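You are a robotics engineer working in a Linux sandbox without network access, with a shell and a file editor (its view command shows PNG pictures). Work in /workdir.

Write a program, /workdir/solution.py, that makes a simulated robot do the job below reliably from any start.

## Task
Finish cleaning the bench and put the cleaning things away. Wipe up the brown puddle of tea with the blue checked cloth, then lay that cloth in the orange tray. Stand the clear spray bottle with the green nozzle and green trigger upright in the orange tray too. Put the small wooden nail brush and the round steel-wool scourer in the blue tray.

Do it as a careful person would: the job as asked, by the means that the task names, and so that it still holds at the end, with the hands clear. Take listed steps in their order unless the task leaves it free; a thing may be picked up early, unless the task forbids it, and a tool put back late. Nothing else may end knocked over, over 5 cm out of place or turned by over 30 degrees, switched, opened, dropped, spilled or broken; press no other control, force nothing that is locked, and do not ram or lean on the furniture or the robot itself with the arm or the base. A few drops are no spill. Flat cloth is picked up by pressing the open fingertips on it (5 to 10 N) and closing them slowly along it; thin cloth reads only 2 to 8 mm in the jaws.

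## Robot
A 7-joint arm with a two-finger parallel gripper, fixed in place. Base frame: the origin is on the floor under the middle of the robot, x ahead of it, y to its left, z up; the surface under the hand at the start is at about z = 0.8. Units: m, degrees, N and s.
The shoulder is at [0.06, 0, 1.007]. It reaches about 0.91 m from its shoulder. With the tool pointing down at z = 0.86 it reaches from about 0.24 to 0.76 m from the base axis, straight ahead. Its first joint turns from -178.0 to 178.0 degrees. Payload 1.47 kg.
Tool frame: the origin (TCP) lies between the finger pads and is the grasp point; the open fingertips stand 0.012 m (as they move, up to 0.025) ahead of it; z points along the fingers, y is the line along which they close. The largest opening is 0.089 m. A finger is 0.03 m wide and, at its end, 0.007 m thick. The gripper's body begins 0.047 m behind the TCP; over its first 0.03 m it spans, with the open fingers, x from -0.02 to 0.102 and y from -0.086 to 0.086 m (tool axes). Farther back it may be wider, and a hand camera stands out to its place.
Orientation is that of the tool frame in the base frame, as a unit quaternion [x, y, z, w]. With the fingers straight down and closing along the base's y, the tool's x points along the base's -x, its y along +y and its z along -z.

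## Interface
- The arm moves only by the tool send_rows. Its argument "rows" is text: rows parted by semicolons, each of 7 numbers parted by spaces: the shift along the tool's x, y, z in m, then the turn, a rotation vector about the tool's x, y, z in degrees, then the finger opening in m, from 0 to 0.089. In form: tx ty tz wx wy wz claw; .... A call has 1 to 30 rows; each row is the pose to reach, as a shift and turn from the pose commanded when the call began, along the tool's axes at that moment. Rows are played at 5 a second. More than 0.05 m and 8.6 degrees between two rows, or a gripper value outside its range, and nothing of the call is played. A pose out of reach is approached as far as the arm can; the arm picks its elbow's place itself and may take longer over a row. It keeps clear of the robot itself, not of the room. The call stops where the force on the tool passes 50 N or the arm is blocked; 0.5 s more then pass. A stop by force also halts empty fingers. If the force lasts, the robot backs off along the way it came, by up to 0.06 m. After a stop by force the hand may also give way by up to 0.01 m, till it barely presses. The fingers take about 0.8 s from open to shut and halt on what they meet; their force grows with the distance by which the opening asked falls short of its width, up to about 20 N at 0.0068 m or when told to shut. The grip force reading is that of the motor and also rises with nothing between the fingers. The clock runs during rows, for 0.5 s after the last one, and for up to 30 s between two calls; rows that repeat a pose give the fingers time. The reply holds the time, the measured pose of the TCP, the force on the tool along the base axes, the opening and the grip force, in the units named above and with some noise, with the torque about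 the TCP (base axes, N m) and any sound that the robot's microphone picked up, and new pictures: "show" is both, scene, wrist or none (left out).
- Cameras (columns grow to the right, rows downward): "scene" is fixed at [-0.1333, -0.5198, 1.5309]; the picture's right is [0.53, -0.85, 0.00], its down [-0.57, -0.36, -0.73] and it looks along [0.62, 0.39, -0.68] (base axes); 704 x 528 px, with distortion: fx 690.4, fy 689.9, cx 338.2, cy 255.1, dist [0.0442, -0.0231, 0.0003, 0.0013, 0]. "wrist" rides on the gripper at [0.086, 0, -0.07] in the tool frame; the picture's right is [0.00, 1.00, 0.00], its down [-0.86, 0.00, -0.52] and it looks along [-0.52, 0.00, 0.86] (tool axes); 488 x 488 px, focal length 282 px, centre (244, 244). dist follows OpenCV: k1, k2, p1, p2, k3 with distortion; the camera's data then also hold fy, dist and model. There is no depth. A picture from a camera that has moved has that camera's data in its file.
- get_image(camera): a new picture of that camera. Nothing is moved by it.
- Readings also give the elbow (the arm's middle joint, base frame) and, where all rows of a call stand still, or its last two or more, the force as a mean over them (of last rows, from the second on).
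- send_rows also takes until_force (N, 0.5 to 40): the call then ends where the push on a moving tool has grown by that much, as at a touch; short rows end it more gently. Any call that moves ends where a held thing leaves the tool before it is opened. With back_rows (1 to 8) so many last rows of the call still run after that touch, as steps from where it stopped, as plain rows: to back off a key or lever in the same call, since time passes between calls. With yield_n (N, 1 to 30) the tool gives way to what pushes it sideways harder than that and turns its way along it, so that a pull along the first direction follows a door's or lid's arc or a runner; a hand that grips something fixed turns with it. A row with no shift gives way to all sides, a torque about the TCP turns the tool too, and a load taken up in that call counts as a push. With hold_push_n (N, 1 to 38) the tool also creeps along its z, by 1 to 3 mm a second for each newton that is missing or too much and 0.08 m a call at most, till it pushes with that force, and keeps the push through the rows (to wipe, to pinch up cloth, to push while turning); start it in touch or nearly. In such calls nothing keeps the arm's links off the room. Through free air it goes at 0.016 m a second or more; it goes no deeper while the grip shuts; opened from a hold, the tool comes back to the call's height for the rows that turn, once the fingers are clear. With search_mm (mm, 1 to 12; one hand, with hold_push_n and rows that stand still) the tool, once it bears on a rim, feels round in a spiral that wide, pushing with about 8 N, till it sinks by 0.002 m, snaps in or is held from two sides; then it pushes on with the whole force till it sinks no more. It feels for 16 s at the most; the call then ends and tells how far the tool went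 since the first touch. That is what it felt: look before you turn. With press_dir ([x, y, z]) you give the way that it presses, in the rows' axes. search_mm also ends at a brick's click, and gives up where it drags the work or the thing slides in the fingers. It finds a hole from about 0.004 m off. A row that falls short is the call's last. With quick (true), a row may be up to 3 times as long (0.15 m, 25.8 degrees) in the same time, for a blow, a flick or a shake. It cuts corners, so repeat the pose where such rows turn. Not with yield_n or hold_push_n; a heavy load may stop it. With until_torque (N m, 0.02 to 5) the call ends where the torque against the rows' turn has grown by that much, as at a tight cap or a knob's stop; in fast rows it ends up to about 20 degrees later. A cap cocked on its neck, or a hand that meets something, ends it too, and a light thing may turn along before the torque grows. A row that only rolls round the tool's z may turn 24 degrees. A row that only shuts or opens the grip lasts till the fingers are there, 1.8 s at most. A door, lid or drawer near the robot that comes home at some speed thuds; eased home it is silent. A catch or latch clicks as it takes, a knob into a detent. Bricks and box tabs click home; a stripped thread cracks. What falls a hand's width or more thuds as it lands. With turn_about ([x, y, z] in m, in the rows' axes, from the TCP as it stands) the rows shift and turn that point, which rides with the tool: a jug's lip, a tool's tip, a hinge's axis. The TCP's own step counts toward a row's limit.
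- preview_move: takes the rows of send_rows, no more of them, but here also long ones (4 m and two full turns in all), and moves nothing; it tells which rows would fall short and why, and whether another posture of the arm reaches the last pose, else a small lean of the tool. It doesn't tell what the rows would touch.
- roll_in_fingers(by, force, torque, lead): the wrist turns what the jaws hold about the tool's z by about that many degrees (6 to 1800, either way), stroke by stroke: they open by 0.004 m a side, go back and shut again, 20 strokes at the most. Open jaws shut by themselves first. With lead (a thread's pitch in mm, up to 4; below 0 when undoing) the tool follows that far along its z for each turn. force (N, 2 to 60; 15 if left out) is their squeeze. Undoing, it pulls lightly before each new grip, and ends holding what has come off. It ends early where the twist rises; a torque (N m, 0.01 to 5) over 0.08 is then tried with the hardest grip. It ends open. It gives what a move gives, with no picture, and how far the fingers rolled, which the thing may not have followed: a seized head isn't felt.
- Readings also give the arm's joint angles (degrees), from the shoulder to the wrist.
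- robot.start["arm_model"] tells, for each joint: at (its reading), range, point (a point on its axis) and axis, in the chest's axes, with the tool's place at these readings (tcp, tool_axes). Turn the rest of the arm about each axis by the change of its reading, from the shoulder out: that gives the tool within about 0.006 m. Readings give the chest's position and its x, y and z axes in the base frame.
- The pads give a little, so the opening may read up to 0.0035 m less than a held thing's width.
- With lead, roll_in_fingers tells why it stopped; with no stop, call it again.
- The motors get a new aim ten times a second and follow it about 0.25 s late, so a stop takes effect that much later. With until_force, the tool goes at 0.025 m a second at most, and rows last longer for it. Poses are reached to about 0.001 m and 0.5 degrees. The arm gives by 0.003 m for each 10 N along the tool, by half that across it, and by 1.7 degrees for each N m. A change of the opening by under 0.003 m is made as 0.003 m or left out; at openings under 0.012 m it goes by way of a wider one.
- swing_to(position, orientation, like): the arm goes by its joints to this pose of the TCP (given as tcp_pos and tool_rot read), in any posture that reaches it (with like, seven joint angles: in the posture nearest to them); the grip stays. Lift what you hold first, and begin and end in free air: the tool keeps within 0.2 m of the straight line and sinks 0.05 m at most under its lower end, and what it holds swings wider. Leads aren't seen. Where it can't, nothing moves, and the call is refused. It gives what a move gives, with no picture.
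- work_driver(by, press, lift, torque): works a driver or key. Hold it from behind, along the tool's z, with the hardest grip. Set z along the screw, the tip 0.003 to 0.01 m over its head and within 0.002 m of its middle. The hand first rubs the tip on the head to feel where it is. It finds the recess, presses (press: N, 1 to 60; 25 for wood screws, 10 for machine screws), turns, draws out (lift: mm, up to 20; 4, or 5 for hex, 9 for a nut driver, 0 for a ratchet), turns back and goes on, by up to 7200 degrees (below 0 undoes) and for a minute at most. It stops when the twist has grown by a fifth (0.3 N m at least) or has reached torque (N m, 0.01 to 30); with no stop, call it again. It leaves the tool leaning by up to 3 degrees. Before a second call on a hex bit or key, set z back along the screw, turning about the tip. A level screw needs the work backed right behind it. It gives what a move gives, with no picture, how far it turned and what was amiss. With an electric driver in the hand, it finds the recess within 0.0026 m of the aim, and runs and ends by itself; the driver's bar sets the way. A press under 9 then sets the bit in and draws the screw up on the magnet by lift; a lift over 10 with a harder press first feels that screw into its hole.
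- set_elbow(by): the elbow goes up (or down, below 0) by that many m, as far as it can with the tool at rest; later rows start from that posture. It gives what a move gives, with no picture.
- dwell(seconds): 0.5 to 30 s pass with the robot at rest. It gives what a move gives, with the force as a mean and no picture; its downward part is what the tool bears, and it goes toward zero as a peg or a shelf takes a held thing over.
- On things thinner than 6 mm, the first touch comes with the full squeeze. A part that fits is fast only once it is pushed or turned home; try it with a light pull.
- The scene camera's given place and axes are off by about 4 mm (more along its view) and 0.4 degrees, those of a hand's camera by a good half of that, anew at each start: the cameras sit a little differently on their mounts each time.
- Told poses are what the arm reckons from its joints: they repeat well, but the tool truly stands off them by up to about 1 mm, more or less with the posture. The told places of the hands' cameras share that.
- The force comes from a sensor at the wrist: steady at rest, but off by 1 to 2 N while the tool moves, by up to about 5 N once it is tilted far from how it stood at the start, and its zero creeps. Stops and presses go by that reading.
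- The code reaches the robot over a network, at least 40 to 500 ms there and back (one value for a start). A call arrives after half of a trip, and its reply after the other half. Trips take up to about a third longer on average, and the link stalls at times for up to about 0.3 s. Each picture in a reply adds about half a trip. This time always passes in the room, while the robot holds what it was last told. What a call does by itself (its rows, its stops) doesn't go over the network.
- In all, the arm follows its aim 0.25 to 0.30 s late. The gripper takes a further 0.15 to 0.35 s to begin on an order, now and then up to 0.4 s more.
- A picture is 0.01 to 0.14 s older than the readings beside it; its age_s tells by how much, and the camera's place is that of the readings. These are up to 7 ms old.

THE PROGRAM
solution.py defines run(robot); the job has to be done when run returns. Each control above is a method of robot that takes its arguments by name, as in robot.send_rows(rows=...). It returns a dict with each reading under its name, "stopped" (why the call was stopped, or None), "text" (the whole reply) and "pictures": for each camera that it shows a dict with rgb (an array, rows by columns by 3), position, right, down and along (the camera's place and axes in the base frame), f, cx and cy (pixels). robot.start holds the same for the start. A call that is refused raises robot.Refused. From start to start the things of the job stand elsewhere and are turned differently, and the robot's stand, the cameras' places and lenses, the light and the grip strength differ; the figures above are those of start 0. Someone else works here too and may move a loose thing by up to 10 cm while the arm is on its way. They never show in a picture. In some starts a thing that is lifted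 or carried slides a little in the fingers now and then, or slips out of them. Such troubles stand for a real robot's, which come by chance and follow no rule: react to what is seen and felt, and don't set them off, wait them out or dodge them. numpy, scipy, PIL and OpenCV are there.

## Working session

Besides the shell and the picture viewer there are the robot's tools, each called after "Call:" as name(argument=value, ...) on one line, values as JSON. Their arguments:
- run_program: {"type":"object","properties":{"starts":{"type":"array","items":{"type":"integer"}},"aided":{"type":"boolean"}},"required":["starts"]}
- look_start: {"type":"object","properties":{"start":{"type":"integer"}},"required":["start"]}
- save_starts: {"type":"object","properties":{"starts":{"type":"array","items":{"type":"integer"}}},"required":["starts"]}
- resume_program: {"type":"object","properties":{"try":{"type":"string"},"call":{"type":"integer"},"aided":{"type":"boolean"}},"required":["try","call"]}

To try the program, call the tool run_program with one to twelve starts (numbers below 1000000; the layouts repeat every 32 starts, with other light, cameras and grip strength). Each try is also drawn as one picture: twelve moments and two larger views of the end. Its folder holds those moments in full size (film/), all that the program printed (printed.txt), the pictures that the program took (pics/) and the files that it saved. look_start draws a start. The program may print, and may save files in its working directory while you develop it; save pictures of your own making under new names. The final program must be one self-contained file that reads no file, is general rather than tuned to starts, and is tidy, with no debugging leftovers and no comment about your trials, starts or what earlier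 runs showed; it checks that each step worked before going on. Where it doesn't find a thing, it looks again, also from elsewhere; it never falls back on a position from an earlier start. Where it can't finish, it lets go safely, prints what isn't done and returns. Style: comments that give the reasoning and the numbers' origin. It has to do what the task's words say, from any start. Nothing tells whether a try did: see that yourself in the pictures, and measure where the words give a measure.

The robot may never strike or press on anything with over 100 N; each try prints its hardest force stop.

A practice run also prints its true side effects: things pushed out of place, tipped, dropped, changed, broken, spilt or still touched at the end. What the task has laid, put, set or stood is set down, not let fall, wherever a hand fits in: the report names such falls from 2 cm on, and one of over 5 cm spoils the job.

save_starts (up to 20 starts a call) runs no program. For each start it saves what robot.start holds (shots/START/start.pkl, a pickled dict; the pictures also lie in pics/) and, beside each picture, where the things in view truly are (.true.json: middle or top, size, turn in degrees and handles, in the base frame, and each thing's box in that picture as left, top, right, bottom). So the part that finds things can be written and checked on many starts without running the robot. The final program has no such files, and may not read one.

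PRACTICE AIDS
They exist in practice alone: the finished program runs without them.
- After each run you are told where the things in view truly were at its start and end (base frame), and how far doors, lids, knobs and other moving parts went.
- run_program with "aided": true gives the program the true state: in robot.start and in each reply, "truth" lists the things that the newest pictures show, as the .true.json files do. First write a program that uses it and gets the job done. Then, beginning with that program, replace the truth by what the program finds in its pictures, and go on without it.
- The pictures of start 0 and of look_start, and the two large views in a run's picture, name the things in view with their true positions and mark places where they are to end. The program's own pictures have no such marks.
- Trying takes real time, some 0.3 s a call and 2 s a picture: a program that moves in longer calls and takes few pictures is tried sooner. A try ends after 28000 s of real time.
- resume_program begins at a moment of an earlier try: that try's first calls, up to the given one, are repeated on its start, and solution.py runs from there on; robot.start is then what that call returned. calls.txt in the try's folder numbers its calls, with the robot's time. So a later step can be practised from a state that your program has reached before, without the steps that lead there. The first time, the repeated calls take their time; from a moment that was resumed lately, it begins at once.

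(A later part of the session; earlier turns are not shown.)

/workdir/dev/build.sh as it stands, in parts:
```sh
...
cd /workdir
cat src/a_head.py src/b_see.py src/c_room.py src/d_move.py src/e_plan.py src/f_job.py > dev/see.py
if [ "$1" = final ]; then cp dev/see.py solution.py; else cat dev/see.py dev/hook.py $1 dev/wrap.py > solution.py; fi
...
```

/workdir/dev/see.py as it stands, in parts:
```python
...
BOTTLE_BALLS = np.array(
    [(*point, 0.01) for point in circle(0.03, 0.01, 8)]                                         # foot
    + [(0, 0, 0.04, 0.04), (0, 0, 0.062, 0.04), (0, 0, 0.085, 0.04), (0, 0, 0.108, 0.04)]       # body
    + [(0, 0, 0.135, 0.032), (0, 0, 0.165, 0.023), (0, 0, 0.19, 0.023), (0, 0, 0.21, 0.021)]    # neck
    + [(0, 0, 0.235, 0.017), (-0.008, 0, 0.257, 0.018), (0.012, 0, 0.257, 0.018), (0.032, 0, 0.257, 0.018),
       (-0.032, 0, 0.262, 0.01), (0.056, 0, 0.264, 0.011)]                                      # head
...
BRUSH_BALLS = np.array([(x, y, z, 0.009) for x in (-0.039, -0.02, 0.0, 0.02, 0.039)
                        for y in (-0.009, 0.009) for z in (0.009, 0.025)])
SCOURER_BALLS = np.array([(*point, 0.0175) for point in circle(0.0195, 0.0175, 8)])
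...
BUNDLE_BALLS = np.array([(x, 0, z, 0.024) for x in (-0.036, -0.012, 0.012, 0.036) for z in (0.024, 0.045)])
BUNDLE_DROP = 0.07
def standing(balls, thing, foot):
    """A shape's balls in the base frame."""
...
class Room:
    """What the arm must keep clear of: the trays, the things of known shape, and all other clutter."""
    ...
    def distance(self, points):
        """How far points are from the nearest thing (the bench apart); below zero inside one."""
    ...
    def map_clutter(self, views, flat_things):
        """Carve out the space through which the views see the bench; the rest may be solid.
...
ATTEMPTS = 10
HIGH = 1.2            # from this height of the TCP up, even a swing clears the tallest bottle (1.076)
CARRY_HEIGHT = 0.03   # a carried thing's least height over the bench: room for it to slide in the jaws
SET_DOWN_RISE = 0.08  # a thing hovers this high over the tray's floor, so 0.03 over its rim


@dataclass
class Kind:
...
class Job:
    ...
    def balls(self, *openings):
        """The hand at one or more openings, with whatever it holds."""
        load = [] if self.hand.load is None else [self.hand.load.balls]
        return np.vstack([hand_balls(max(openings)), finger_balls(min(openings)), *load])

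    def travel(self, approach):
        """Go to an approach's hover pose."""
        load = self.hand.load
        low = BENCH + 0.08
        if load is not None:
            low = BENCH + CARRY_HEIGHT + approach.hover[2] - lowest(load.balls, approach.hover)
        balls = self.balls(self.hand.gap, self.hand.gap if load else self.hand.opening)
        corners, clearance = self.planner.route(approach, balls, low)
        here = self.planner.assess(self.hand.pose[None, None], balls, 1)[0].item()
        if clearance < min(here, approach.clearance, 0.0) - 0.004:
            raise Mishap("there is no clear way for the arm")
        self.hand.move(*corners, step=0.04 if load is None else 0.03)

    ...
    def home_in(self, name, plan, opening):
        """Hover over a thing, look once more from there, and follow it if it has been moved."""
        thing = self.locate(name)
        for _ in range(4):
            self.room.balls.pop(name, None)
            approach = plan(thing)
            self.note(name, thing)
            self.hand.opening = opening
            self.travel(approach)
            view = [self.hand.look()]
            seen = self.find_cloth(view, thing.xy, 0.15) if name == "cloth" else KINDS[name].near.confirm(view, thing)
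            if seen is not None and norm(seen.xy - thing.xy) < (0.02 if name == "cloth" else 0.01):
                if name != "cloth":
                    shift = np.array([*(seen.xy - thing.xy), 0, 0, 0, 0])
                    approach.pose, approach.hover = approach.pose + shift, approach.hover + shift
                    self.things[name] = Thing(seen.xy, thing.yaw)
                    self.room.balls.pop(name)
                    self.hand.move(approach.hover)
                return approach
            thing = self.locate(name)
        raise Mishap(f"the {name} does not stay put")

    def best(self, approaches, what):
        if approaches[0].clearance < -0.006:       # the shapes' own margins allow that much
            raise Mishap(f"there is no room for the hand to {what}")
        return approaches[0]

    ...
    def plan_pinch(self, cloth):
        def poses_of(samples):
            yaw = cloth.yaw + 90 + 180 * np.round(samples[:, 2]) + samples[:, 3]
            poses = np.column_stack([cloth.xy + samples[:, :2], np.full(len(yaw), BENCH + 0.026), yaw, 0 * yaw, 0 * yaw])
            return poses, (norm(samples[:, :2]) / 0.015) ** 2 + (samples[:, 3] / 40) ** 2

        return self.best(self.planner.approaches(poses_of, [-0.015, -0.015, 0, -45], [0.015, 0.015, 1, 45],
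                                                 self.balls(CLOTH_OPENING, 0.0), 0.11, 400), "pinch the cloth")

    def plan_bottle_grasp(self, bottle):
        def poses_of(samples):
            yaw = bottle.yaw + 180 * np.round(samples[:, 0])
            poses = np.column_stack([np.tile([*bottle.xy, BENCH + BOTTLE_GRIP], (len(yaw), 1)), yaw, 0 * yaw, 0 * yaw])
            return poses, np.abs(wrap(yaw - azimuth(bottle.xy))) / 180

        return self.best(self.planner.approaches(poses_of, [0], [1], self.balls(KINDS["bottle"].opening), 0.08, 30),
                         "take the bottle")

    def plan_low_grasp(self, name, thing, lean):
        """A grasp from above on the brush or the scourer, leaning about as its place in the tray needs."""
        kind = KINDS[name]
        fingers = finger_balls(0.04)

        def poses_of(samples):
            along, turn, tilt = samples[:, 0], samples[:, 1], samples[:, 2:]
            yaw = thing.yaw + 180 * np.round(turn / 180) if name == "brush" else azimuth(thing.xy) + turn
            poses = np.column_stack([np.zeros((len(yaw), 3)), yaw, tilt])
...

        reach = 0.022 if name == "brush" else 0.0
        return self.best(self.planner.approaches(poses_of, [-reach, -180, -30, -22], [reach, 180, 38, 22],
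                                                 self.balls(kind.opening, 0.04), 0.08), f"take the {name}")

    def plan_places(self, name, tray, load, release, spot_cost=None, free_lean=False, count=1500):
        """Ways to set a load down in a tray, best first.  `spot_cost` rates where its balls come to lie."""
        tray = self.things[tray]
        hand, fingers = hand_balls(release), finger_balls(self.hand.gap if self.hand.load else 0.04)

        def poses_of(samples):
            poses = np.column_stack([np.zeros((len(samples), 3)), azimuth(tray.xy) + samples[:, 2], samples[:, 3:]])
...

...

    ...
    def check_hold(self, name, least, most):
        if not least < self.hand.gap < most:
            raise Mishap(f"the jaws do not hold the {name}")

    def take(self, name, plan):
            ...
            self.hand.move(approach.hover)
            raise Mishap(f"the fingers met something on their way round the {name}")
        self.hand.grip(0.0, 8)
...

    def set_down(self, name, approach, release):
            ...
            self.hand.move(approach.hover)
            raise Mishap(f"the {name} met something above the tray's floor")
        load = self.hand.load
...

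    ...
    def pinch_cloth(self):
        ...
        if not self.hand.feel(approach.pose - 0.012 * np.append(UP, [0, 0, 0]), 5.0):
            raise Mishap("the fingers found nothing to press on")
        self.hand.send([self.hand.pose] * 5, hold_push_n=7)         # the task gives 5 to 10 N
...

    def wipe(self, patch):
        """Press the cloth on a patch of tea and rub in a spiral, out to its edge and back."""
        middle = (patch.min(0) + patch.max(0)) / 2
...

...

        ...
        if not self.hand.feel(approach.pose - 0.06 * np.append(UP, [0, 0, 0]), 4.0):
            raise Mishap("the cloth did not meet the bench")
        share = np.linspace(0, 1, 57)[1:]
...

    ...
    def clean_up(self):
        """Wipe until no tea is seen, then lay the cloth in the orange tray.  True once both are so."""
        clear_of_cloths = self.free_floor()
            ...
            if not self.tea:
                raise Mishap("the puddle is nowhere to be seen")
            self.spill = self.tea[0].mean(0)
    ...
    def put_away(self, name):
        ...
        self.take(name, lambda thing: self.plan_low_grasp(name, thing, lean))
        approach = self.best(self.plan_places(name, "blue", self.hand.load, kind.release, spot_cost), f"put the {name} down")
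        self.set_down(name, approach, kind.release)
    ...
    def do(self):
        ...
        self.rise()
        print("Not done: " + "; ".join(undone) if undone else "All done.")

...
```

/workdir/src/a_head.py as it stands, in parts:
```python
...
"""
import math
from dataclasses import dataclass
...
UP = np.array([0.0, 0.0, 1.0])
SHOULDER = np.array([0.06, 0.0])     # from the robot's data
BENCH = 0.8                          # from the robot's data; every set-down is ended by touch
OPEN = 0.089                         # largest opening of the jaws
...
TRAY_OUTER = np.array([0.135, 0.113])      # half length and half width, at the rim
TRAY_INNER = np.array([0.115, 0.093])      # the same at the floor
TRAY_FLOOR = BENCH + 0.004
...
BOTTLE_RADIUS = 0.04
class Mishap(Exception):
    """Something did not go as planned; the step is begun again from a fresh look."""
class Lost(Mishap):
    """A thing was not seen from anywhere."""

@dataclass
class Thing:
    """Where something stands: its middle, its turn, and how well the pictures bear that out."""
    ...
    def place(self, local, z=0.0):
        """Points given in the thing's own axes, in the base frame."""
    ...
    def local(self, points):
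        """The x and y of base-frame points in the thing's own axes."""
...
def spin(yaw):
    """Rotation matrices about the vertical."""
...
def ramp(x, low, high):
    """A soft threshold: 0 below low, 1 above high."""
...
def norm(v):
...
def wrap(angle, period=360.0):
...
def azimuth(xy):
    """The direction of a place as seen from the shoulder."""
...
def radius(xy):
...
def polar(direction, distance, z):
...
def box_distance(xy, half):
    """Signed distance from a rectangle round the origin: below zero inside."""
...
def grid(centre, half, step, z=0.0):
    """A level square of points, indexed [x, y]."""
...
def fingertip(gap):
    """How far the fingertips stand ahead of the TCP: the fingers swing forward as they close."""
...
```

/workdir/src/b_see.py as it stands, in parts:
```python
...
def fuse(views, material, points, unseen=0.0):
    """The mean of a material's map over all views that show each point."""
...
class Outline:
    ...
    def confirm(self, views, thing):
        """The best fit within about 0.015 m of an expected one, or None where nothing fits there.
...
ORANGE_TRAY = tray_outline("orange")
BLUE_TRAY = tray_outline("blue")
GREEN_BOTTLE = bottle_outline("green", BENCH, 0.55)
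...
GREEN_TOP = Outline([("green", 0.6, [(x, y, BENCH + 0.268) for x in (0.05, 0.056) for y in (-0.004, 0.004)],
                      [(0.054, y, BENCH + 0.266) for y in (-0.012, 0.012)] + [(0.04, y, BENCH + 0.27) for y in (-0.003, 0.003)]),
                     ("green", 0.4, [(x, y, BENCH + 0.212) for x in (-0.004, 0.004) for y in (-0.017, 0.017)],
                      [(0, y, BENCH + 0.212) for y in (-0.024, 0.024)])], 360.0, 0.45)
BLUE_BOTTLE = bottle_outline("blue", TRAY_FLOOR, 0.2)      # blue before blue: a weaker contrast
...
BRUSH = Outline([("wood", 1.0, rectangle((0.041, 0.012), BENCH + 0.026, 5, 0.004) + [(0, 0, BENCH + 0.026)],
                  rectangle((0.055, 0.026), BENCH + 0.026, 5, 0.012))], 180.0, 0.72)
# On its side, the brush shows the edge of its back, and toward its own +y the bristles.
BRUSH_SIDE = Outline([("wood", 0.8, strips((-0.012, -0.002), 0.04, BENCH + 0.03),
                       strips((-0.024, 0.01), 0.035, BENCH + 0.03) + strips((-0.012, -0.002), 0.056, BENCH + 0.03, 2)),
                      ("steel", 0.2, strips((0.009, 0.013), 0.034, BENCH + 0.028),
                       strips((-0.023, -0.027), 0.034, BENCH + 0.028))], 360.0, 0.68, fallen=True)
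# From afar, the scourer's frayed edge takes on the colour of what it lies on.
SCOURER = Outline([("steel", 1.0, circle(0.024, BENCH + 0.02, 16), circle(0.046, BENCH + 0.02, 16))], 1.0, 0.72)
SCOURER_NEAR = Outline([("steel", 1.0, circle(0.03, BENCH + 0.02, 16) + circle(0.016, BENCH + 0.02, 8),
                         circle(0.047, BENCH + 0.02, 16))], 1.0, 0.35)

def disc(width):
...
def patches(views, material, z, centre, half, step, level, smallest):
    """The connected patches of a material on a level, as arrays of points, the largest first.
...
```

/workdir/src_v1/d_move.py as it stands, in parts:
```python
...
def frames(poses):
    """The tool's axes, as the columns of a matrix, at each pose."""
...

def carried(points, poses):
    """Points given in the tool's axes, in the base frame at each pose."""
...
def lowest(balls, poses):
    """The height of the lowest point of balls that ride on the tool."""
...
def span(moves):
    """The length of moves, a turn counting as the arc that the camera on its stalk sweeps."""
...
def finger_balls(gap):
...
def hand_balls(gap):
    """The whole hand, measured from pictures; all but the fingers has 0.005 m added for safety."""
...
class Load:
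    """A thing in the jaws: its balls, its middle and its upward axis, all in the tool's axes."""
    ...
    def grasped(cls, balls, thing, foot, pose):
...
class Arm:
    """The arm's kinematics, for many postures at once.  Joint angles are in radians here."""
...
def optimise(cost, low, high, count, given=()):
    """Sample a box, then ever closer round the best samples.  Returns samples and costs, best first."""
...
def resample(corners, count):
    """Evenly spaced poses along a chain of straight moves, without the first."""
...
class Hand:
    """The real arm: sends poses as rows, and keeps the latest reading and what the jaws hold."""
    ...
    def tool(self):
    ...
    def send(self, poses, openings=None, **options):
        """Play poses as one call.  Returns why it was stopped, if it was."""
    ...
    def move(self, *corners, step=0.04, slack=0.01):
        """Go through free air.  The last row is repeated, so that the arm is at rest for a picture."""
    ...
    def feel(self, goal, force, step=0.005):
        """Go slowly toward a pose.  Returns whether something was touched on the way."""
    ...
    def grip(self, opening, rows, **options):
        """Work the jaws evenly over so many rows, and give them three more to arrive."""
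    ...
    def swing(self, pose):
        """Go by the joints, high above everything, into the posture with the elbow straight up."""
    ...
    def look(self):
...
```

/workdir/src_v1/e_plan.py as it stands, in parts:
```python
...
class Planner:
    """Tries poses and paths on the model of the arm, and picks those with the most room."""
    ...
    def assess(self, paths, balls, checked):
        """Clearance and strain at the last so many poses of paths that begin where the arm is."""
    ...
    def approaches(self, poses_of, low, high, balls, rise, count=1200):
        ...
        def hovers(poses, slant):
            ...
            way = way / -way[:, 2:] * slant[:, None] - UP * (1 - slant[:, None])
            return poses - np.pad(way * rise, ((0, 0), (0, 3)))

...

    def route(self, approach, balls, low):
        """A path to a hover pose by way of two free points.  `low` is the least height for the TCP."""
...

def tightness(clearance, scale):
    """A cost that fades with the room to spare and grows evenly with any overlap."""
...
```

```bash
cd /workdir; cat > dev/ed.py <<'E'
def edit(p,*pairs):
    p='/workdir/'+p; s=open(p).read()
    for a,b in pairs:
        assert s.count(a)==1,(p,a,s.count(a)); s=s.replace(a,b)
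    open(p,'w').write(s)
def between(p,a,b,new):
    p='/workdir/'+p; s=open(p).read(); i=s.index(a); j=s.index(b,i) if b else len(s); open(p,'w').write(s[:i]+new+s[j:])
E
python - <<'E'
import sys; sys.path.insert(0,'dev')
from ed import *
edit('src/b_see.py',('180.0, 0.72)','180.0, 0.75)'),('360.0, 0.68, fallen','360.0, 0.75, fallen'),('1.0, 0.72)','1.0, 0.76)'),('16))], 1.0, 0.35)','16))], 1.0, 0.45)'))
edit('src/d_move.py',('''def carried(points''','''def shifted(poses, shift):
    """Poses moved without being turned."""
    return poses + np.concatenate([shift, np.zeros_like(shift)], -1)


def carried(points'''))
edit('src/e_plan.py',('''            return poses - np.pad(way * rise, ((0, 0), (0, 3)))''','''            return shifted(poses, -rise * way)'''))
between('src/e_plan.py','    def route(','def tightness','''    def route(self, goal, balls):
        """A path to a pose, and its least clearance.

        A path may bulge to the side at two places and turn the hand early or late.  It goes from its
        first height to a cruising height, and from that to its last.
        """
        start, loaded = self.hand.pose, self.hand.load is not None
        low, high = BENCH + 0.03, max(HIGH, start[2], goal[2])
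        stations = int(np.clip(span(goal - start) / 0.025, 10, 40))
        share = np.linspace(0, 1, 41)

        def paths_of(samples):
            bulges = 0.25 * (samples[:, :4] * np.abs(samples[:, :4])).reshape(-1, 2, 2)
            turn_from, turn_over, height, level_by, leave_at, leave_over = samples[:, 4:].T[..., None]
            cruise = low + (high - low) * height ** 2
            paths = np.tile(np.linspace(start, goal, len(share)), (len(samples), 1, 1))
            paths[..., :2] += np.maximum(1 - np.abs(3 * share[:, None] - [1, 2]), 0) @ bulges
            paths[..., 2] = (start[2] + (cruise - start[2]) * ramp(share, 0, level_by)
                             + (goal[2] - cruise) * ramp(share, leave_at, leave_at + (1 - leave_at) * leave_over))
            turned = ramp(share, turn_from, turn_from + (1 - turn_from) * turn_over)
            paths[..., 3:] = start[3:] + (goal - start)[3:] * turned[..., None]
            paths[:, 1:-1, 2] += np.maximum(BENCH + CARRY_HEIGHT - lowest(balls, paths[:, 1:-1]), 0)
            return paths

        def tried(samples):
            fine = paths_of(samples)
            paths = np.array([resample(path, stations) for path in fine])
            clearance, strain = self.assess(paths, balls, stations)
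            each = 1 + 8 * tightness(clearance, 0.012) + 4 * strain ** 2 + 100 * np.maximum(strain - 1, 0)
            each += 4 * ramp(radius(paths), 0.62, 0.77)        # the tall bottles stand at the back of the bench
            if loaded:                                         # carried low, a thing that slips has not far to fall
                each += 40 * (lowest(balls, paths) - BENCH)
            return each.mean(1) * span(np.diff(fine, axis=1)).sum(1), np.where(strain < 1, clearance, -1.0).min(1)

        straight = [0, 0, 0, 0, 0, 1, math.sqrt(max(goal[2] - low, 0) / (high - low)), 1, 0, 1]
        skimming = [[0, 0, 0, 0, 0, 0.8, 0, 0.1, leave_at, 0.3] for leave_at in (0.3, 0.5, 0.7)]
        best = np.array([straight])
        if loaded or tried(best)[1][0] < 0.03:
            best = optimise(lambda samples: tried(samples)[0], [-1, -1, -1, -1, 0, 0.2, 0, 0.03, 0, 0.1],
                            [1, 1, 1, 1, 0.7, 1, 1, 1, 0.9, 1], 240, [straight, *skimming])[0][:1]
        return resample(paths_of(best)[0], stations), tried(best)[1][0]


''')
edit('src/e_plan.py',('''@dataclass
class Approach''','''HIGH = 1.2            # from this height of the TCP up, even a swing clears the tallest bottle (1.076)
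CARRY_HEIGHT = 0.02   # least height of hand and load over the bench: room for a thing to slide in the jaws


@dataclass
class Approach'''))
E
cat > src/f_job.py <<'E'


# ---------------------------------------------------------------------------------- looking round

@dataclass
class Kind:
    """How one of the solid things is found and handled."""
    outlines: tuple       # as seen from afar: upright, and fallen over
    near: Outline         # upright, as seen from the hover pose
    balls: np.ndarray
    tray: str
    opening: float        # of the jaws as they come down round it: 0.015 to 0.033 more than its width
    widest: float         # the greatest reading of the jaws that hold it
    release: float        # the opening that frees it


KINDS = {
    # taken by the flat sides of its head, which read 0.027
    "bottle": Kind((GREEN_BOTTLE,), GREEN_TOP, BOTTLE_BALLS, "orange", 0.06, 0.04, 0.06),
    "brush": Kind((BRUSH, BRUSH_SIDE), BRUSH, BRUSH_BALLS, "blue", 0.058, 0.045, 0.052),
    # 0.074 across; the jaws squash it to 0.043
    "scourer": Kind((SCOURER,), SCOURER_NEAR, SCOURER_BALLS, "blue", OPEN, 0.072, 0.085),
}
TRAYS = {"orange": ORANGE_TRAY, "blue": BLUE_TRAY}


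def overview(xy, aside=0.0):
    """A pose from which the camera looks straight down on a place, or from so many degrees to its side."""
    heading = float(azimuth(xy)) + aside
    return np.array([*polar(heading, np.clip(radius(xy) - 0.09, 0.28, 0.6), HIGH + 0.02), heading, 30.0, 0.0])


class Scout:
    """Takes the camera round the bench and keeps track of where things are."""

    def __init__(self, start, hand, room, planner):
        self.hand, self.room, self.planner = hand, room, planner
        self.things = {}          # where each thing was last seen
        self.spill = None         # the middle of the puddle as first seen
        self.surveys = 0
        camera = start["pictures"]["scene"]       # the fixed camera is aimed at the middle of the work
        position, along = np.array(camera["position"]), np.array(camera["along"])
        self.ahead = float(azimuth(position + along * (BENCH - position[2]) / along[2]))

    def find(self, name, views, centre=SHOULDER, half=1.0):
        """The best fit for a thing within a square, or None."""
        if name == "cloth":
            return self.find_cloth(views, centre, half)
        outlines = [TRAYS[name]] if name in TRAYS else KINDS[name].outlines
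        fits = [outline.find(views, centre, half) for outline in outlines]
        return max(filter(None, fits), key=lambda thing: thing.score, default=None)

    def find_cloth(self, views, centre, half):
        """The largest patch of blue checks that is not part of some blue plastic thing."""
        tray = self.things.get("blue")
        for patch in patches(views, "checks", BENCH + 0.01, centre, half, 0.003, 0.35, 0.02):
            if len(patch) * 0.003 ** 2 < 0.002:       # even bundled, the cloth covers 0.005 m2
                break
            plastic = fuse(views, "blue", np.insert(patch[::4], 2, BENCH + 0.01, 1)[None]).mean() > 0.55
            if not plastic and (tray is None or box_distance(tray.local(patch.mean(0)), TRAY_OUTER) > 0.025):
                _, (length, width), yaw = cv2.minAreaRect(patch.astype(np.float32))
                return Thing(patch.mean(0), wrap(yaw + 90 * (width > length), 180.0), patch=patch)
        return None

    def find_tea(self, views, centre, half, smallest):
        """The patches of tea on the bare bench, the largest first."""
        return [patch for patch in patches(views, "tea", BENCH, centre, half, smallest / 4, 0.4, smallest)
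                if all(box_distance(tray.local(patch.mean(0)), TRAY_OUTER) > 0 for tray in self.room.trays.values())
                and self.room.distance(np.append(patch.mean(0), BENCH + 0.01)) > 0.004]

    def tea_left(self, views):
        """What is left of the puddle, down to specks 5 mm across."""
        return self.find_tea(views, self.spill, 0.16, 0.005)

    def note(self, name, thing):
        """Keep a thing's place, and its shape among what the arm must avoid."""
        self.things[name] = thing
        if name in TRAYS:
            self.room.trays[name] = thing
        elif name in KINDS:
            self.room.balls[name] = standing(KINDS[name].balls, thing, BENCH)

    def note_blue_bottle(self, views):
        """The blue-topped bottle stays where it is, in the blue tray, and has to be worked round."""
        tray = self.things["blue"]
        bottle = BLUE_BOTTLE.find(views, tray.xy, 0.12, lambda p: box_distance(tray.local(p), TRAY_INNER) < -0.025)
        if bottle is not None:
            self.room.balls["blue bottle"] = standing(BOTTLE_BALLS, bottle, TRAY_FLOOR)

    def in_tray(self, name, tray):
        thing, tray = self.things.get(name), self.things.get(tray) or self.locate(tray)
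        if thing is None:
            return False
        if thing.patch is not None:
            return (box_distance(tray.local(thing.patch), TRAY_OUTER) < 0).mean() > 0.95
        return box_distance(tray.local(thing.xy), TRAY_INNER) < -0.01

    def rise(self):
        """Bring the empty hand up clear of everything, and open it."""
        pose = self.hand.pose
        if pose[2] < HIGH - 0.01:
            goal = np.array([*polar(azimuth(pose), np.clip(radius(pose), 0.34, 0.52), HIGH), azimuth(pose), 25.0, 0.0])
            self.hand.move(*self.planner.route(goal, hand_balls(self.hand.gap))[0], slack=0.05)
        self.hand.opening = OPEN

    def look_from(self, pose):
        self.rise()
        self.hand.swing(pose)
        return self.hand.look()

    def arc(self, directions, distance, z, lean):
        return [self.look_from(np.array([*polar(a, distance, z), a, lean, 0.0])) for a in self.ahead + directions]

    def survey(self):
        """Look the bench over from a near and a far arc, find everything, and map the clutter.

        A view is 80 degrees wide, so each place shows in several.  Each further survey is wider and
        stands between the places of the last.
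        """
        if self.surveys == 0 and self.hand.pose[2] < HIGH:      # nothing is mapped yet: straight up is the safe way
            self.hand.move(shifted(self.hand.pose, (HIGH + 0.02 - self.hand.pose[2]) * UP), slack=0.03)
        wider = 12.0 * (self.surveys % 3)
        self.surveys += 1
        views = self.arc(np.linspace(-50 - wider, 70 + wider, 5), 0.36, 1.3, 28)
        ends = [self.find(name, views) for name in ("orange", "bottle", "brush", "scourer")]
        if all(ends) and self.surveys == 1:
            directions = [azimuth(thing.xy) for thing in ends]
            self.ahead = (min(directions) + max(directions)) / 2
        views += self.arc(np.array([70 + wider]), 0.33, 1.3, 28)
        views += self.arc(np.linspace(50 + wider, -45 - wider, 7), 0.5, 1.4, 42)
        for name in (*TRAYS, *KINDS, "cloth"):
            thing = self.find(name, views)
            if thing is not None:
                self.note(name, thing)
            elif name not in TRAYS:
                self.things.pop(name, None)
                self.room.balls.pop(name, None)
        if "blue" in self.things:
            self.note_blue_bottle(views)
        self.room.field = None
        tea = self.find_tea(views, SHOULDER, 0.9, 0.012)[:1]
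        if tea and self.spill is None:
            self.spill = tea[0].mean(0)
        self.room.map_clutter(views, tea + ([self.things["cloth"].patch] if "cloth" in self.things else []))

    def look_near(self, name):
        """Look for a thing from above where it was last seen, then from either side of that."""
        last, views = self.things[name].xy, []
        for aside in (0, 14, -14):
            views.append(self.look_from(overview(last, aside)))
            thing = self.find(name, views[-1:], last, 0.25)
            if thing is not None and norm(thing.xy - last) > 0.04:      # it has moved: make sure from right above
                thing = self.find(name, [self.look_from(overview(thing.xy))], thing.xy, 0.1)
            if thing is not None:
                return thing
        return self.find(name, views, last, 0.25)

    def locate(self, name):
        """Where a thing is now.  If it is not near its last place, the whole bench is searched again."""
        thing = self.look_near(name) if name in self.things else None
        if thing is None:
            self.survey()
            if name not in self.things:
                raise Lost(f"the {name} is nowhere to be seen")
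            thing = self.look_near(name) or self.things[name]
        self.note(name, thing)
        return thing

    def look_into(self, name, aside):
        """Two views into a tray, from either side; they also fix the tray's place anew."""
        last = (self.things.get(name) or self.locate(name)).xy
        views = [self.look_from(overview(last, side * aside)) for side in (-1, 1)]
        self.note(name, self.find(name, views, last, 0.2) or self.locate(name))
        return views

    def free_floor(self):
        """Look into the orange tray.  Returns a function: how far points are from the cloths in it."""
        views = self.look_into("orange", 15)
        tray, step = self.things["orange"], 0.002
        cells = grid((0, 0), TRAY_INNER[0], step)
        fabric = cv2.GaussianBlur(fuse(views, "fabric", tray.place(cells, TRAY_FLOOR + 0.008)), (0, 0), 2) > 0.5
        fabric = ndimage.binary_opening(fabric & (box_distance(cells[..., :2], TRAY_INNER) < 0), disc(7))
        fabric[0, 0] = True         # a corner outside the floor, for a tray with no cloth in it
        field = (ndimage.distance_transform_edt(~fabric) - ndimage.distance_transform_edt(fabric)) * step
        return lambda points: ndimage.map_coordinates(
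            field, np.moveaxis((tray.local(points) - cells[0, 0, :2]) / step, -1, 0), order=1, mode="nearest")

    def tray_has_moved(self, name):
        """Whether the tray under the hand fits a new picture clearly better somewhere else."""
        view, tray = [self.hand.look()], self.things[name]
        here, best = TRAYS[name].confirm(view, tray), TRAYS[name].find(view, tray.xy, 0.13)
        return best is not None and norm(best.xy - tray.xy) > 0.02 and (here is None or best.score > here.score + 0.15)
E
cat > src/g_job.py <<'E'


# --------------------------------------------------------------------------------------- the job

ATTEMPTS = 8              # at each step; a thing may slip several times running
SET_DOWN_RISE = 0.07      # a thing hovers this high over a tray's floor, so 0.02 over its rim
BOTTLE_GRIP = 0.245       # height of the TCP over the bottle's foot: the pads cover the head, clear of the trigger
CLOTH_OPENING = 0.055     # gathers a fold in the cloth's middle and leaves the rest to hang
CLOTH_HELD = (0.0012, 0.03)       # empty jaws read under 0.001, and the fold 0.006 to 0.008


def poses_at(xy, z, yaw, lean=0.0, roll=0.0):
    """Poses from their parts, each of which is either one for all or one per pose."""
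    return np.column_stack(np.broadcast_arrays(*np.asarray(xy).T, z, yaw, lean, roll))


def nearest(balls, spots):
    """For each of many sets of balls, how far each spot is from them, as seen from above."""
    apart = spatial.distance.cdist(balls[..., :2].reshape(-1, 2), spots)
    return apart.reshape(*balls.shape[:2], len(spots)).min(1)


def best_of(approaches, what):
    if approaches[0].clearance < -0.006:       # the shapes' own margins allow that much
        raise Mishap(f"there is no room for the hand to {what}")
    return approaches[0]


class Job:
    def __init__(self, robot):
        self.hand, self.room = Hand(robot), Room()
        self.planner = Planner(Arm(robot.start), self.hand, self.room)
        self.scout = Scout(robot.start, self.hand, self.room, self.planner)
        self.things = self.scout.things
        self.wiped = False        # whether the bench has been seen dry
        self.origin = None        # the approach by which the thing in the jaws was taken
        self.dropped = set()      # things that left the jaws without being set down
        self.rolls = 0            # how often the brush has been rolled over

    # ---- choosing grasps and places

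    def balls(self, *openings):
        """The hand at one or more openings, with whatever it holds."""
        load = [] if self.hand.load is None else [self.hand.load.balls]
        return np.vstack([hand_balls(max(openings)), finger_balls(min(openings)), *load])

    def plan_pinch(self, cloth):
        """The jaws close across the cloth's narrow way, as near its middle as there is room."""
        def poses_of(samples):
            shift, turn = samples[:, :2] * np.abs(samples[:, :2]) * 0.04, samples[:, 3]
            yaw = cloth.yaw + 90 + 180 * np.round(samples[:, 2]) + turn
            return poses_at(cloth.xy + shift, BENCH + 0.026, yaw), (norm(shift) / 0.015) ** 2 + (turn / 40) ** 2

        balls = self.balls(CLOTH_OPENING, 0.0)
        return best_of(self.planner.approaches(poses_of, [-1, -1, 0, -60], [1, 1, 1, 60], balls, 0.1, 400),
                       "pinch the cloth")

    def plan_bottle_grasp(self, bottle):
        def poses_of(samples):
            yaw = bottle.yaw + 180 * np.round(samples[:, 0])
            return poses_at(bottle.xy, BENCH + BOTTLE_GRIP, yaw), np.abs(wrap(yaw - azimuth(bottle.xy))) / 180

        return best_of(self.planner.approaches(poses_of, [0], [1], self.balls(KINDS["bottle"].opening), 0.08, 30),
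                       "take the bottle")

    def plan_low_grasp(self, name, thing, lean):
        """A grasp from above on the brush or the scourer, leaning about as its place in the tray needs."""
        def poses_of(samples):
            along, turn, tilt, roll = samples.T
            yaw = thing.yaw + 180 * np.round(turn / 180) if name == "brush" else azimuth(thing.xy) + turn
            poses = poses_at(thing.xy + np.outer(along, spin(thing.yaw)[:2, 0]), 0.0, yaw, tilt, roll)
            poses[:, 2] = BENCH + 0.005 - lowest(finger_balls(0.04), poses)
            way = frames(poses)[..., 2]       # the middle of the pads goes to the thing's upper half
            poses[:, :2] -= way[:, :2] * ((BENCH + 0.021 - poses[:, 2]) / way[:, 2])[:, None]
            return poses, ((along / 0.025) ** 2 + ((tilt - lean) / 25) ** 2 + (roll / 9) ** 2
                           + (wrap(yaw - azimuth(thing.xy)) / 150) ** 2)

        reach = 0.022 if name == "brush" else 0.0
        return best_of(self.planner.approaches(poses_of, [-reach, -180, -30, -22], [reach, 180, 38, 22],
                                               self.balls(KINDS[name].opening, 0.04), 0.08), f"take the {name}")

    def plan_roll(self, brush):
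        """A place for the shut fingertips just behind the upper edge of a fallen brush's back."""
        stroke = finger_balls(0.0) + [0, 0, 0, 0.004]

        def poses_of(samples):
            along, turn, tilt = samples.T
            yaw = brush.yaw + 180 * np.round(turn)
            poses = poses_at(brush.xy, 0.0, yaw, tilt)
            poses[:, :2] += (np.outer(along, spin(brush.yaw)[:2, 0]) - 0.032 * spin(brush.yaw)[:2, 1]
                             - fingertip(0.0) * frames(poses)[:, :2, 2])
            poses[:, 2] = BENCH + 0.024 - lowest(finger_balls(0.0), poses)
            return poses, (along / 0.01) ** 2 + (tilt / 20) ** 2 + (wrap(yaw - azimuth(brush.xy)) / 150) ** 2

        return best_of(self.planner.approaches(poses_of, [-0.015, 0, -30], [0.015, 1, 38],
                                               np.vstack([hand_balls(0.0), stroke]), 0.06, 400), "roll the brush")

    def plan_places(self, name, tray, load, release, spot_cost=None, free_lean=False):
        """Ways to set a load down in a tray, best first.

        `spot_cost` rates where its balls come to lie.  With `free_lean` the load is not yet in the
        jaws, and can still be taken at whatever lean suits its place.
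        """
        tray = self.things[tray]
        hand, fingers = hand_balls(release), finger_balls(0.04 if free_lean else self.hand.gap)

        def poses_of(samples):
            turn, lean, roll = samples[:, 2:].T
            poses = poses_at((0.0, 0.0), 0.0, azimuth(tray.xy) + turn, lean, roll)
            level = poses * [1, 1, 1, 1, 0, 0] if free_lean else poses
            poses[:, 2] = TRAY_FLOOR - np.minimum(lowest(load.balls, level), lowest(fingers, poses) - 0.002)
            spots = tray.place(np.pad(samples[:, :2], ((0, 0), (0, 1))))
            poses[:, :2] = (spots - frames(level) @ load.middle)[:, :2]
            tilt = np.degrees(np.arccos(np.clip((frames(level) @ load.upward)[:, 2], -1, 1)))
            cost = (tilt / (14 if name == "brush" else 22)) ** 2 + (turn / 200) ** 2
            if free_lean:
                cost += (lean / 35) ** 2 + (roll / 16) ** 2
            # Clear things such as the jug do not show in the map, so the hand's low parts stay over the tray.
            parts = carried(hand, poses)
            beyond = (box_distance(tray.local(parts), TRAY_OUTER) + hand[:, 3]) * (parts[..., 2] < BENCH + 0.17)
            cost += (2.5 * ramp(beyond.max(1), 0.0, 0.1)) ** 2
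            return poses, cost + (spot_cost(carried(load.balls, poses), spots) if spot_cost else 0.0)

        play = 1.0 if name in ("brush", "scourer") else 0.0      # the bottle must stay upright, the cloth hangs
        inner = TRAY_INNER - 0.02
        return self.planner.approaches(poses_of, [*-inner, -160, -15 * play, -25 * play],
                                       [*inner, 160, 38 * play, 25 * play],
                                       np.vstack([hand, fingers, load.balls]), SET_DOWN_RISE, 1500)

    # ---- moving, taking and setting down

    def travel(self, approach):
        """Go to an approach's hover pose."""
        balls = self.balls(self.hand.gap, self.hand.gap if self.hand.load else self.hand.opening)
        path, clearance = self.planner.route(approach.hover, balls)
        here = self.planner.assess(self.hand.pose[None, None], balls, 1)[0].item()
        if clearance < min(here, approach.clearance, 0.0) - 0.004:
            raise Mishap("there is no clear way for the arm")
        self.hand.move(*path)

    def home_in(self, name, plan, opening):
        """Hover over a thing, look once more from there, and follow it if it has been moved."""
        thing = self.things[name]
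        for _ in range(4):
            self.room.balls.pop(name, None)
            try:
                approach = plan(thing)
            finally:
                self.scout.note(name, thing)
            self.hand.opening = opening
            self.travel(approach)
            view = [self.hand.look()]
            if name == "cloth":       # large and soft, so it needs no fine aim
                seen = self.scout.find(name, view, thing.xy, 0.15)
                if seen is not None and norm(seen.xy - thing.xy) < 0.02:
                    return approach
            else:
                seen = self.scout.find(name, view, thing.xy, 0.02) if thing.fallen else KINDS[name].near.confirm(view, thing)
                if seen is not None and thing.fallen and seen.fallen and abs(wrap(seen.yaw - thing.yaw)) > 90:
                    thing = seen      # only from this near is it plain which side the bristles are on
                    continue
                if seen is not None and seen.fallen == thing.fallen and norm(seen.xy - thing.xy) < 0.01:
                    shift = np.append(seen.xy - thing.xy, 0.0)
                    approach.pose, approach.hover = shifted(approach.pose, shift), shifted(approach.hover, shift)
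                    self.scout.note(name, Thing(seen.xy, thing.yaw, fallen=thing.fallen))
                    self.hand.move(approach.hover)
                    return approach
            fallen, thing = thing.fallen, self.scout.locate(name)
            if thing.fallen != fallen:
                break
        raise Mishap(f"the {name} does not stay put")

    def check_hold(self, name, least, most):
        if not least < self.hand.gap < most:
            raise Mishap(f"the jaws do not hold the {name}")

    def take(self, name, plan):
        kind = KINDS[name]
        approach = self.home_in(name, plan, kind.opening)
        if self.hand.feel(approach.pose, 3.0) and self.hand.pose[2] - approach.pose[2] > 0.006:
            self.hand.move(approach.hover)
            raise Mishap(f"the fingers met something on their way round the {name}")
        self.hand.grip(0.0, 8)
        self.check_hold(name, 0.015, kind.widest)
        self.hand.load = Load.grasped(kind.balls, self.things[name], BENCH, self.hand.pose)
        self.origin = approach
        self.dropped.add(name)        # until it has been set down
        del self.room.balls[name]
        way = approach.hover - approach.pose
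        self.hand.move(approach.pose + way * CARRY_HEIGHT / way[2], step=0.01)
        self.check_hold(name, 0.015, kind.widest)

    def lower(self, approach):
        """Lower the load until something bears it.  Returns how far above its planned place that was."""
        up = (approach.hover - approach.pose) / (approach.hover - approach.pose)[2]
        if not self.hand.feel(approach.pose + 0.025 * up, 2.0):
            self.hand.feel(approach.pose - 0.015 * up, 2.0, 0.003)
        return self.hand.pose[2] - approach.pose[2]

    def set_down(self, name, approaches):
        """Set the load on a tray's floor, let go, and back off the way the hand came.

        An early touch is a wall or a neighbour, and another place is tried.  If that is just as
        early, it is the floor: the thing has slid down in the jaws.
        """
        kind, approach, early = KINDS[name], best_of(approaches, f"put the {name} down"), []
        while True:
            self.travel(approach)
            if self.scout.tray_has_moved(kind.tray):
                raise Mishap(f"the {kind.tray} tray has been moved")
            height = self.lower(approach)
            if height < 0.008 or any(height < min(before + 0.003, 0.03) for before in early):
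                break
            early.append(height)
            self.hand.move(approach.hover, step=0.015)
            approaches = [other for other in approaches if norm(other.pose[:2] - approach.pose[:2]) > 0.012]
            if len(early) == 3 or not approaches:
                raise Mishap(f"the {name} met something above the tray's floor")
            approach = best_of(approaches, f"put the {name} down")
        self.release(name, kind.release, approach.hover)

    def release(self, name, opening, away):
        pose, load = self.hand.pose, self.hand.load
        self.things[name] = Thing(carried(load.middle[None], pose)[0, :2])
        if name in KINDS:
            self.room.balls[name] = np.column_stack([carried(load.balls, pose), load.balls[:, 3]])
        self.hand.grip(opening, 6)
        self.hand.load = None
        self.dropped.discard(name)
        self.hand.move(away, step=0.012)

    # ---- the cloth

    def pinch_cloth(self):
        approach = self.home_in("cloth", self.plan_pinch, CLOTH_OPENING)
        if not self.hand.feel(shifted(approach.pose, -0.012 * UP), 5.0):
            raise Mishap("the fingers found nothing to press on")
        self.hand.send([self.hand.pose] * 5, hold_push_n=7)         # the task gives 5 to 10 N
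        self.hand.grip(0.0, 18, hold_push_n=7)
        pose = self.hand.pose
        self.hand.load = Load.grasped(BUNDLE_BALLS, Thing(pose[:2], pose[3]), pose[2] - BUNDLE_DROP, pose)
        self.origin = approach
        self.dropped.add("cloth")
        self.hand.move(approach.hover, step=0.012)
        self.check_hold("cloth", *CLOTH_HELD)

    def wipe(self, patch):
        """Press the cloth on a patch of tea and rub in a spiral, out to its edge and back."""
        middle = (patch.min(0) + patch.max(0)) / 2
        size = float(np.clip(norm(patch - middle).max() - 0.015, 0.012, 0.035))      # the bundle spreads by 0.03

        def poses_of(samples):
            yaw = azimuth(middle) + samples[:, 0]
            return poses_at(middle, BENCH + BUNDLE_DROP, yaw), (wrap(yaw - self.hand.pose[3]) / 200) ** 2

        approach = self.planner.approaches(poses_of, [-160], [160], self.balls(0.0) + [0, 0, 0, size], 0.03, 90)[0]
        self.travel(approach)
        if not self.hand.feel(shifted(approach.pose, -0.06 * UP), 4.0):
            raise Mishap("the cloth did not meet the bench")
        for share in np.split(np.linspace(0, 1, 57)[1:], 2):        # three turns, in two calls
            reach = size * np.minimum(1.0, 3 * np.minimum(share, 1 - share))
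            poses = np.tile(self.hand.pose, (len(share), 1))
            poses[:, :2] = middle + reach[:, None] * spin(3 * 360 * share)[:, :2, 0]
            if self.hand.send(poses, hold_push_n=6):
                raise Mishap(self.hand.reading["stopped"])
        self.hand.move(approach.hover, step=0.015)
        self.check_hold("cloth", *CLOTH_HELD)

    def look_past_cloth(self):
        """The tea that is left, as seen with the cloth in the jaws from just in front of the puddle."""
        def poses_of(samples):
            yaw = azimuth(self.scout.spill) + samples[:, 0]
            return (poses_at(self.scout.spill - 0.11 * spin(yaw)[:, :2, 0], BENCH + 0.12, yaw, 22.0),
                    (wrap(yaw - self.hand.pose[3]) / 120) ** 2)

        self.travel(self.planner.approaches(poses_of, [-160], [160], self.balls(0.0), 0.001, 90)[0])
        return self.scout.tea_left([self.hand.look()])

    def lay_cloth(self, clear_of_cloths):
        """Lay the cloth beside the one that is in the orange tray, leaving room for the bottle."""
        tray = self.things["orange"]
        spots = tray.place(grid((0, 0), 0.075, 0.005).reshape(-1, 3))
        room = np.minimum(clear_of_cloths(spots), -box_distance(tray.local(spots), TRAY_INNER))
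        spots, room = spots[room > 0.03, :2], room[room > 0.03]

        def spot_cost(balls, _):
            left = np.minimum(nearest(balls[:, ::2], spots) - 0.03, room).max(1, initial=0.0)
            return (4 * tightness(left - BOTTLE_RADIUS, 0.01)
                    + 0.5 * tightness(clear_of_cloths(balls).min(1) - 0.02, 0.015))

        approach = best_of(self.plan_places("cloth", "orange", self.hand.load, 0.03, spot_cost), "lay the cloth")
        self.travel(approach)
        if self.scout.tray_has_moved("orange"):
            raise Mishap("the orange tray has been moved")
        self.hand.feel(shifted(approach.pose, -0.05 * UP), 2.0)      # until the fingers press it on the floor
        self.release("cloth", 0.03, approach.hover)

    # ---- the steps: each returns True once a fresh look shows it done, and else does the next thing needed

    def is_put_away(self, name, tray):
        thing = self.scout.locate(name)
        return self.scout.in_tray(name, tray) and not thing.fallen and name not in self.dropped

    def clean_up(self):
        scout = self.scout
        if scout.spill is None:
            scout.survey()
            if scout.spill is None:
                raise Lost("the puddle is nowhere to be seen")
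        tea = [] if self.wiped else scout.tea_left([scout.look_from(overview(scout.spill, a)) for a in (10, -10)])
        if self.is_put_away("cloth", "orange") and not tea:
            self.wiped = True
            return True
        clear_of_cloths = scout.free_floor()
        self.pinch_cloth()
        tea = tea or self.look_past_cloth()       # the cloth may have been lying on some
        for _ in range(4):
            if tea:
                self.wipe(tea[0])
                tea = self.look_past_cloth()
        self.lay_cloth(clear_of_cloths)
        return False

    def stand_bottle(self):
        if self.is_put_away("bottle", "orange"):
            return True
        clear_of_cloths = self.scout.free_floor()
        self.scout.locate("bottle")
        self.take("bottle", self.plan_bottle_grasp)
        lane = Thing(SHOULDER, azimuth(self.things.get("blue", self.things["orange"]).xy))

        def spot_cost(balls, spots):
            sideways = np.abs(lane.local(balls)[..., 1]).min(1)      # the arm has yet to pass on its way to the blue tray
            return 3 * tightness(clear_of_cloths(spots) - BOTTLE_RADIUS, 0.008) + 0.5 * tightness(sideways - 0.1, 0.05)

        self.set_down("bottle", self.plan_places("bottle", "orange", self.hand.load, KINDS["bottle"].release, spot_cost))
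        return False

    def roll_brush(self):
        """Tip a fallen brush back onto its bristles with the shut fingertips.

        They follow the arc of the point that they push, as it turns about the bristles' lower edge
        to just past the balance at 58 degrees.
        """
        self.rolls += 1
        approach = self.home_in("brush", self.plan_roll, 0.0)
        across = spin(self.things["brush"].yaw)[:, 1]
        for ahead, up in ((0.0, 0.0), (0.008, 0.0), (0.02, 0.011), (0.036, 0.017), (0.054, 0.019)):
            if self.hand.feel(shifted(approach.pose, ahead * across + up * UP), 4.0):
                break
        self.hand.move(shifted(self.hand.pose, 0.03 * UP), step=0.015)

    def put_away(self, name):
        if self.is_put_away(name, "blue"):
            return True
        if self.things[name].fallen and self.rolls < 4:
            self.roll_brush()
            return False
        self.scout.note_blue_bottle(self.scout.look_into("blue", 8))

        def rehearse(name, spot_cost=None):
            load = Load.grasped(KINDS[name].balls, Thing(np.zeros(2)), BENCH, np.array([0, 0, BENCH + 0.03, 0, 0, 0]))
            return self.plan_places(name, "blue", load, KINDS[name].release, spot_cost, free_lean=True)

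        spot_cost = None
        self.room.balls.pop(name)
        if name == "brush" and not self.scout.in_tray("scourer", "blue"):
            later = rehearse("scourer")
            spots, costs = np.array([way.pose[:2] for way in later]), np.array([way.cost for way in later])

            def spot_cost(balls, _):
                """The cost of the best place left for the scourer and the open fingers round it."""
                return (costs + 2 * tightness(nearest(balls[:, ::4], spots) - 0.065, 0.01)).min(1)

        lean = rehearse(name, spot_cost)[0].pose[4]
        self.scout.locate(name)
        self.take(name, lambda thing: self.plan_low_grasp(name, thing, lean))
        self.set_down(name, self.plan_places(name, "blue", self.hand.load, KINDS[name].release, spot_cost))
        return False

    # ---- putting it together

    def let_go(self):
        """Put what the jaws still hold back where it came from, or else right here, and free the hand."""
        hand = self.hand
        if hand.load is not None and hand.gap > CLOTH_HELD[0]:
            with contextlib.suppress(Mishap):
                self.travel(self.origin)
                self.lower(self.origin)
            with contextlib.suppress(Mishap):
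                if hand.load is not None:
                    hand.feel(shifted(hand.pose, (BENCH - 0.05 - lowest(hand.load.balls, hand.pose)) * UP), 2.0)
        hand.load = None
        if hand.pose[2] < HIGH - 0.01:
            hand.grip(min(OPEN, hand.gap + 0.035), 5)
            with contextlib.suppress(Mishap):
                hand.move(shifted(hand.pose, -0.06 * hand.tool[:, 2]), step=0.015)

    def attempt(self, what, step):
        """Work at a step until it is seen to be done.  Returns whether it was."""
        searches = 0
        for _ in range(ATTEMPTS):
            try:
                if step():
                    return True
            except Mishap as mishap:
                print(f"While trying to {what}: {mishap}")
                self.let_go()
                searches += isinstance(mishap, Lost)
                if searches == 2:
                    break
        return False

    def do(self):
        steps = {"wipe up the tea and lay the cloth in the orange tray": self.clean_up,
                 "stand the bottle in the orange tray": self.stand_bottle,
                 "put the nail brush in the blue tray": lambda: self.put_away("brush"),
                 "put the scourer in the blue tray": lambda: self.put_away("scourer")}
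        for _ in range(2):        # the second round makes sure that no step has undone an earlier one
            undone = [what for what, step in steps.items() if not self.attempt(what, step)]
        with contextlib.suppress(Mishap):
            self.scout.rise()
        print("Not done: " + "; ".join(undone) if undone else "All done.")


def run(robot):
    Job(robot).do()
E
sed -i 's/^import math$/import contextlib\nimport math/' src/a_head.py
sed -i 's#src/f_job.py#src/f_job.py src/g_job.py#' dev/build.sh
cat > dev/hook.py <<'E'


def _hook(spy):
    import functools
    def show(v):
        if isinstance(v,Thing): return 'Thing(%.3f %.3f y%.0f s%.2f)%s'%(*v.xy,v.yaw,v.score,' FALLEN'*v.fallen)
        if isinstance(v,Approach): return 'App(%s hov%s cost %.2f clear %.3f)'%(v.pose,v.hover[:3],v.cost,v.clearance)
        if isinstance(v,list) and v and isinstance(v[0],Approach): return show(v[0])
        if isinstance(v,list) and v and isinstance(v[0],np.ndarray): return str([(len(p),p.mean(0)) for p in v])
        if isinstance(v,tuple): return 'n%d z %s clear %.3f'%(len(v[0]),' '.join('%.0f'%(1000*z-800) for z in v[0][::max(1,len(v[0])//8),2]),v[1])
        return str(v)[:80]
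    def trace(cls,name,pre=False):
        if not hasattr(cls,name): return
        f=getattr(cls,name)
        @functools.wraps(f)
        def g(self,*a,**k):
            tag=name+' '+' '.join(x for x in a if isinstance(x,str))
            if pre: spy.note('==',tag)
            t=_tm.process_time()
            try: r=f(self,*a,**k)
            except Mishap as e:
                if pre and name in('clean_up','stand_bottle','put_away'): spy.note('!! MISHAP',tag,e)
                raise
            if not pre: spy.note('  >',tag,show(r),'%.1fs'%(_tm.process_time()-t))
            return r
        setattr(cls,name,g)
    for n in ('find','find_tea','tray_has_moved'): trace(Scout,n)
    for n in ('home_in','lower'): trace(Job,n)
    for n in ('approaches','route'): trace(Planner,n)
    trace(Scout,'survey',True)
    for n in ('clean_up','stand_bottle','put_away','let_go','take','set_down','wipe','pinch_cloth','lay_cloth','roll_brush','raise_bottle'): trace(Job,n,True)
E
dev/build.sh; grep -n "133 send_rows\|^13[3-6] " runs/011_start9/calls.txt | head -5 | cut -c1-150; python - <<'E'
import pickle
C=pickle.load(open('/workdir/runs/011_start9/calls.pkl','rb')); print(C[0][2].keys()); print(C[136][0],C[136][2].keys())
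E
```

```text
133:133 279.6 s send_rows
134:134 283.8 s send_rows
135:135 285.7 s send_rows
136:136 288.7 s send_rows
dict_keys(['stopped', 'text', 'time', 'tcp_pos', 'tool_rot', 'wrist_force', 'torque', 'finger_gap', 'grasp_force', 'joint angles', 'elbow', 'chest position', 'chest axes', 'truth', 'pictures', 'arm_model'])
send_rows dict_keys(['stopped', 'text', 'time', 'tcp_pos', 'tool_rot', 'wrist_force', 'torque', 'finger_gap', 'grasp_force', 'joint angles', 'elbow', "joints allow a turn about the tool's z of", 'chest position', 'chest axes', 'truth', 'pictures'])
```

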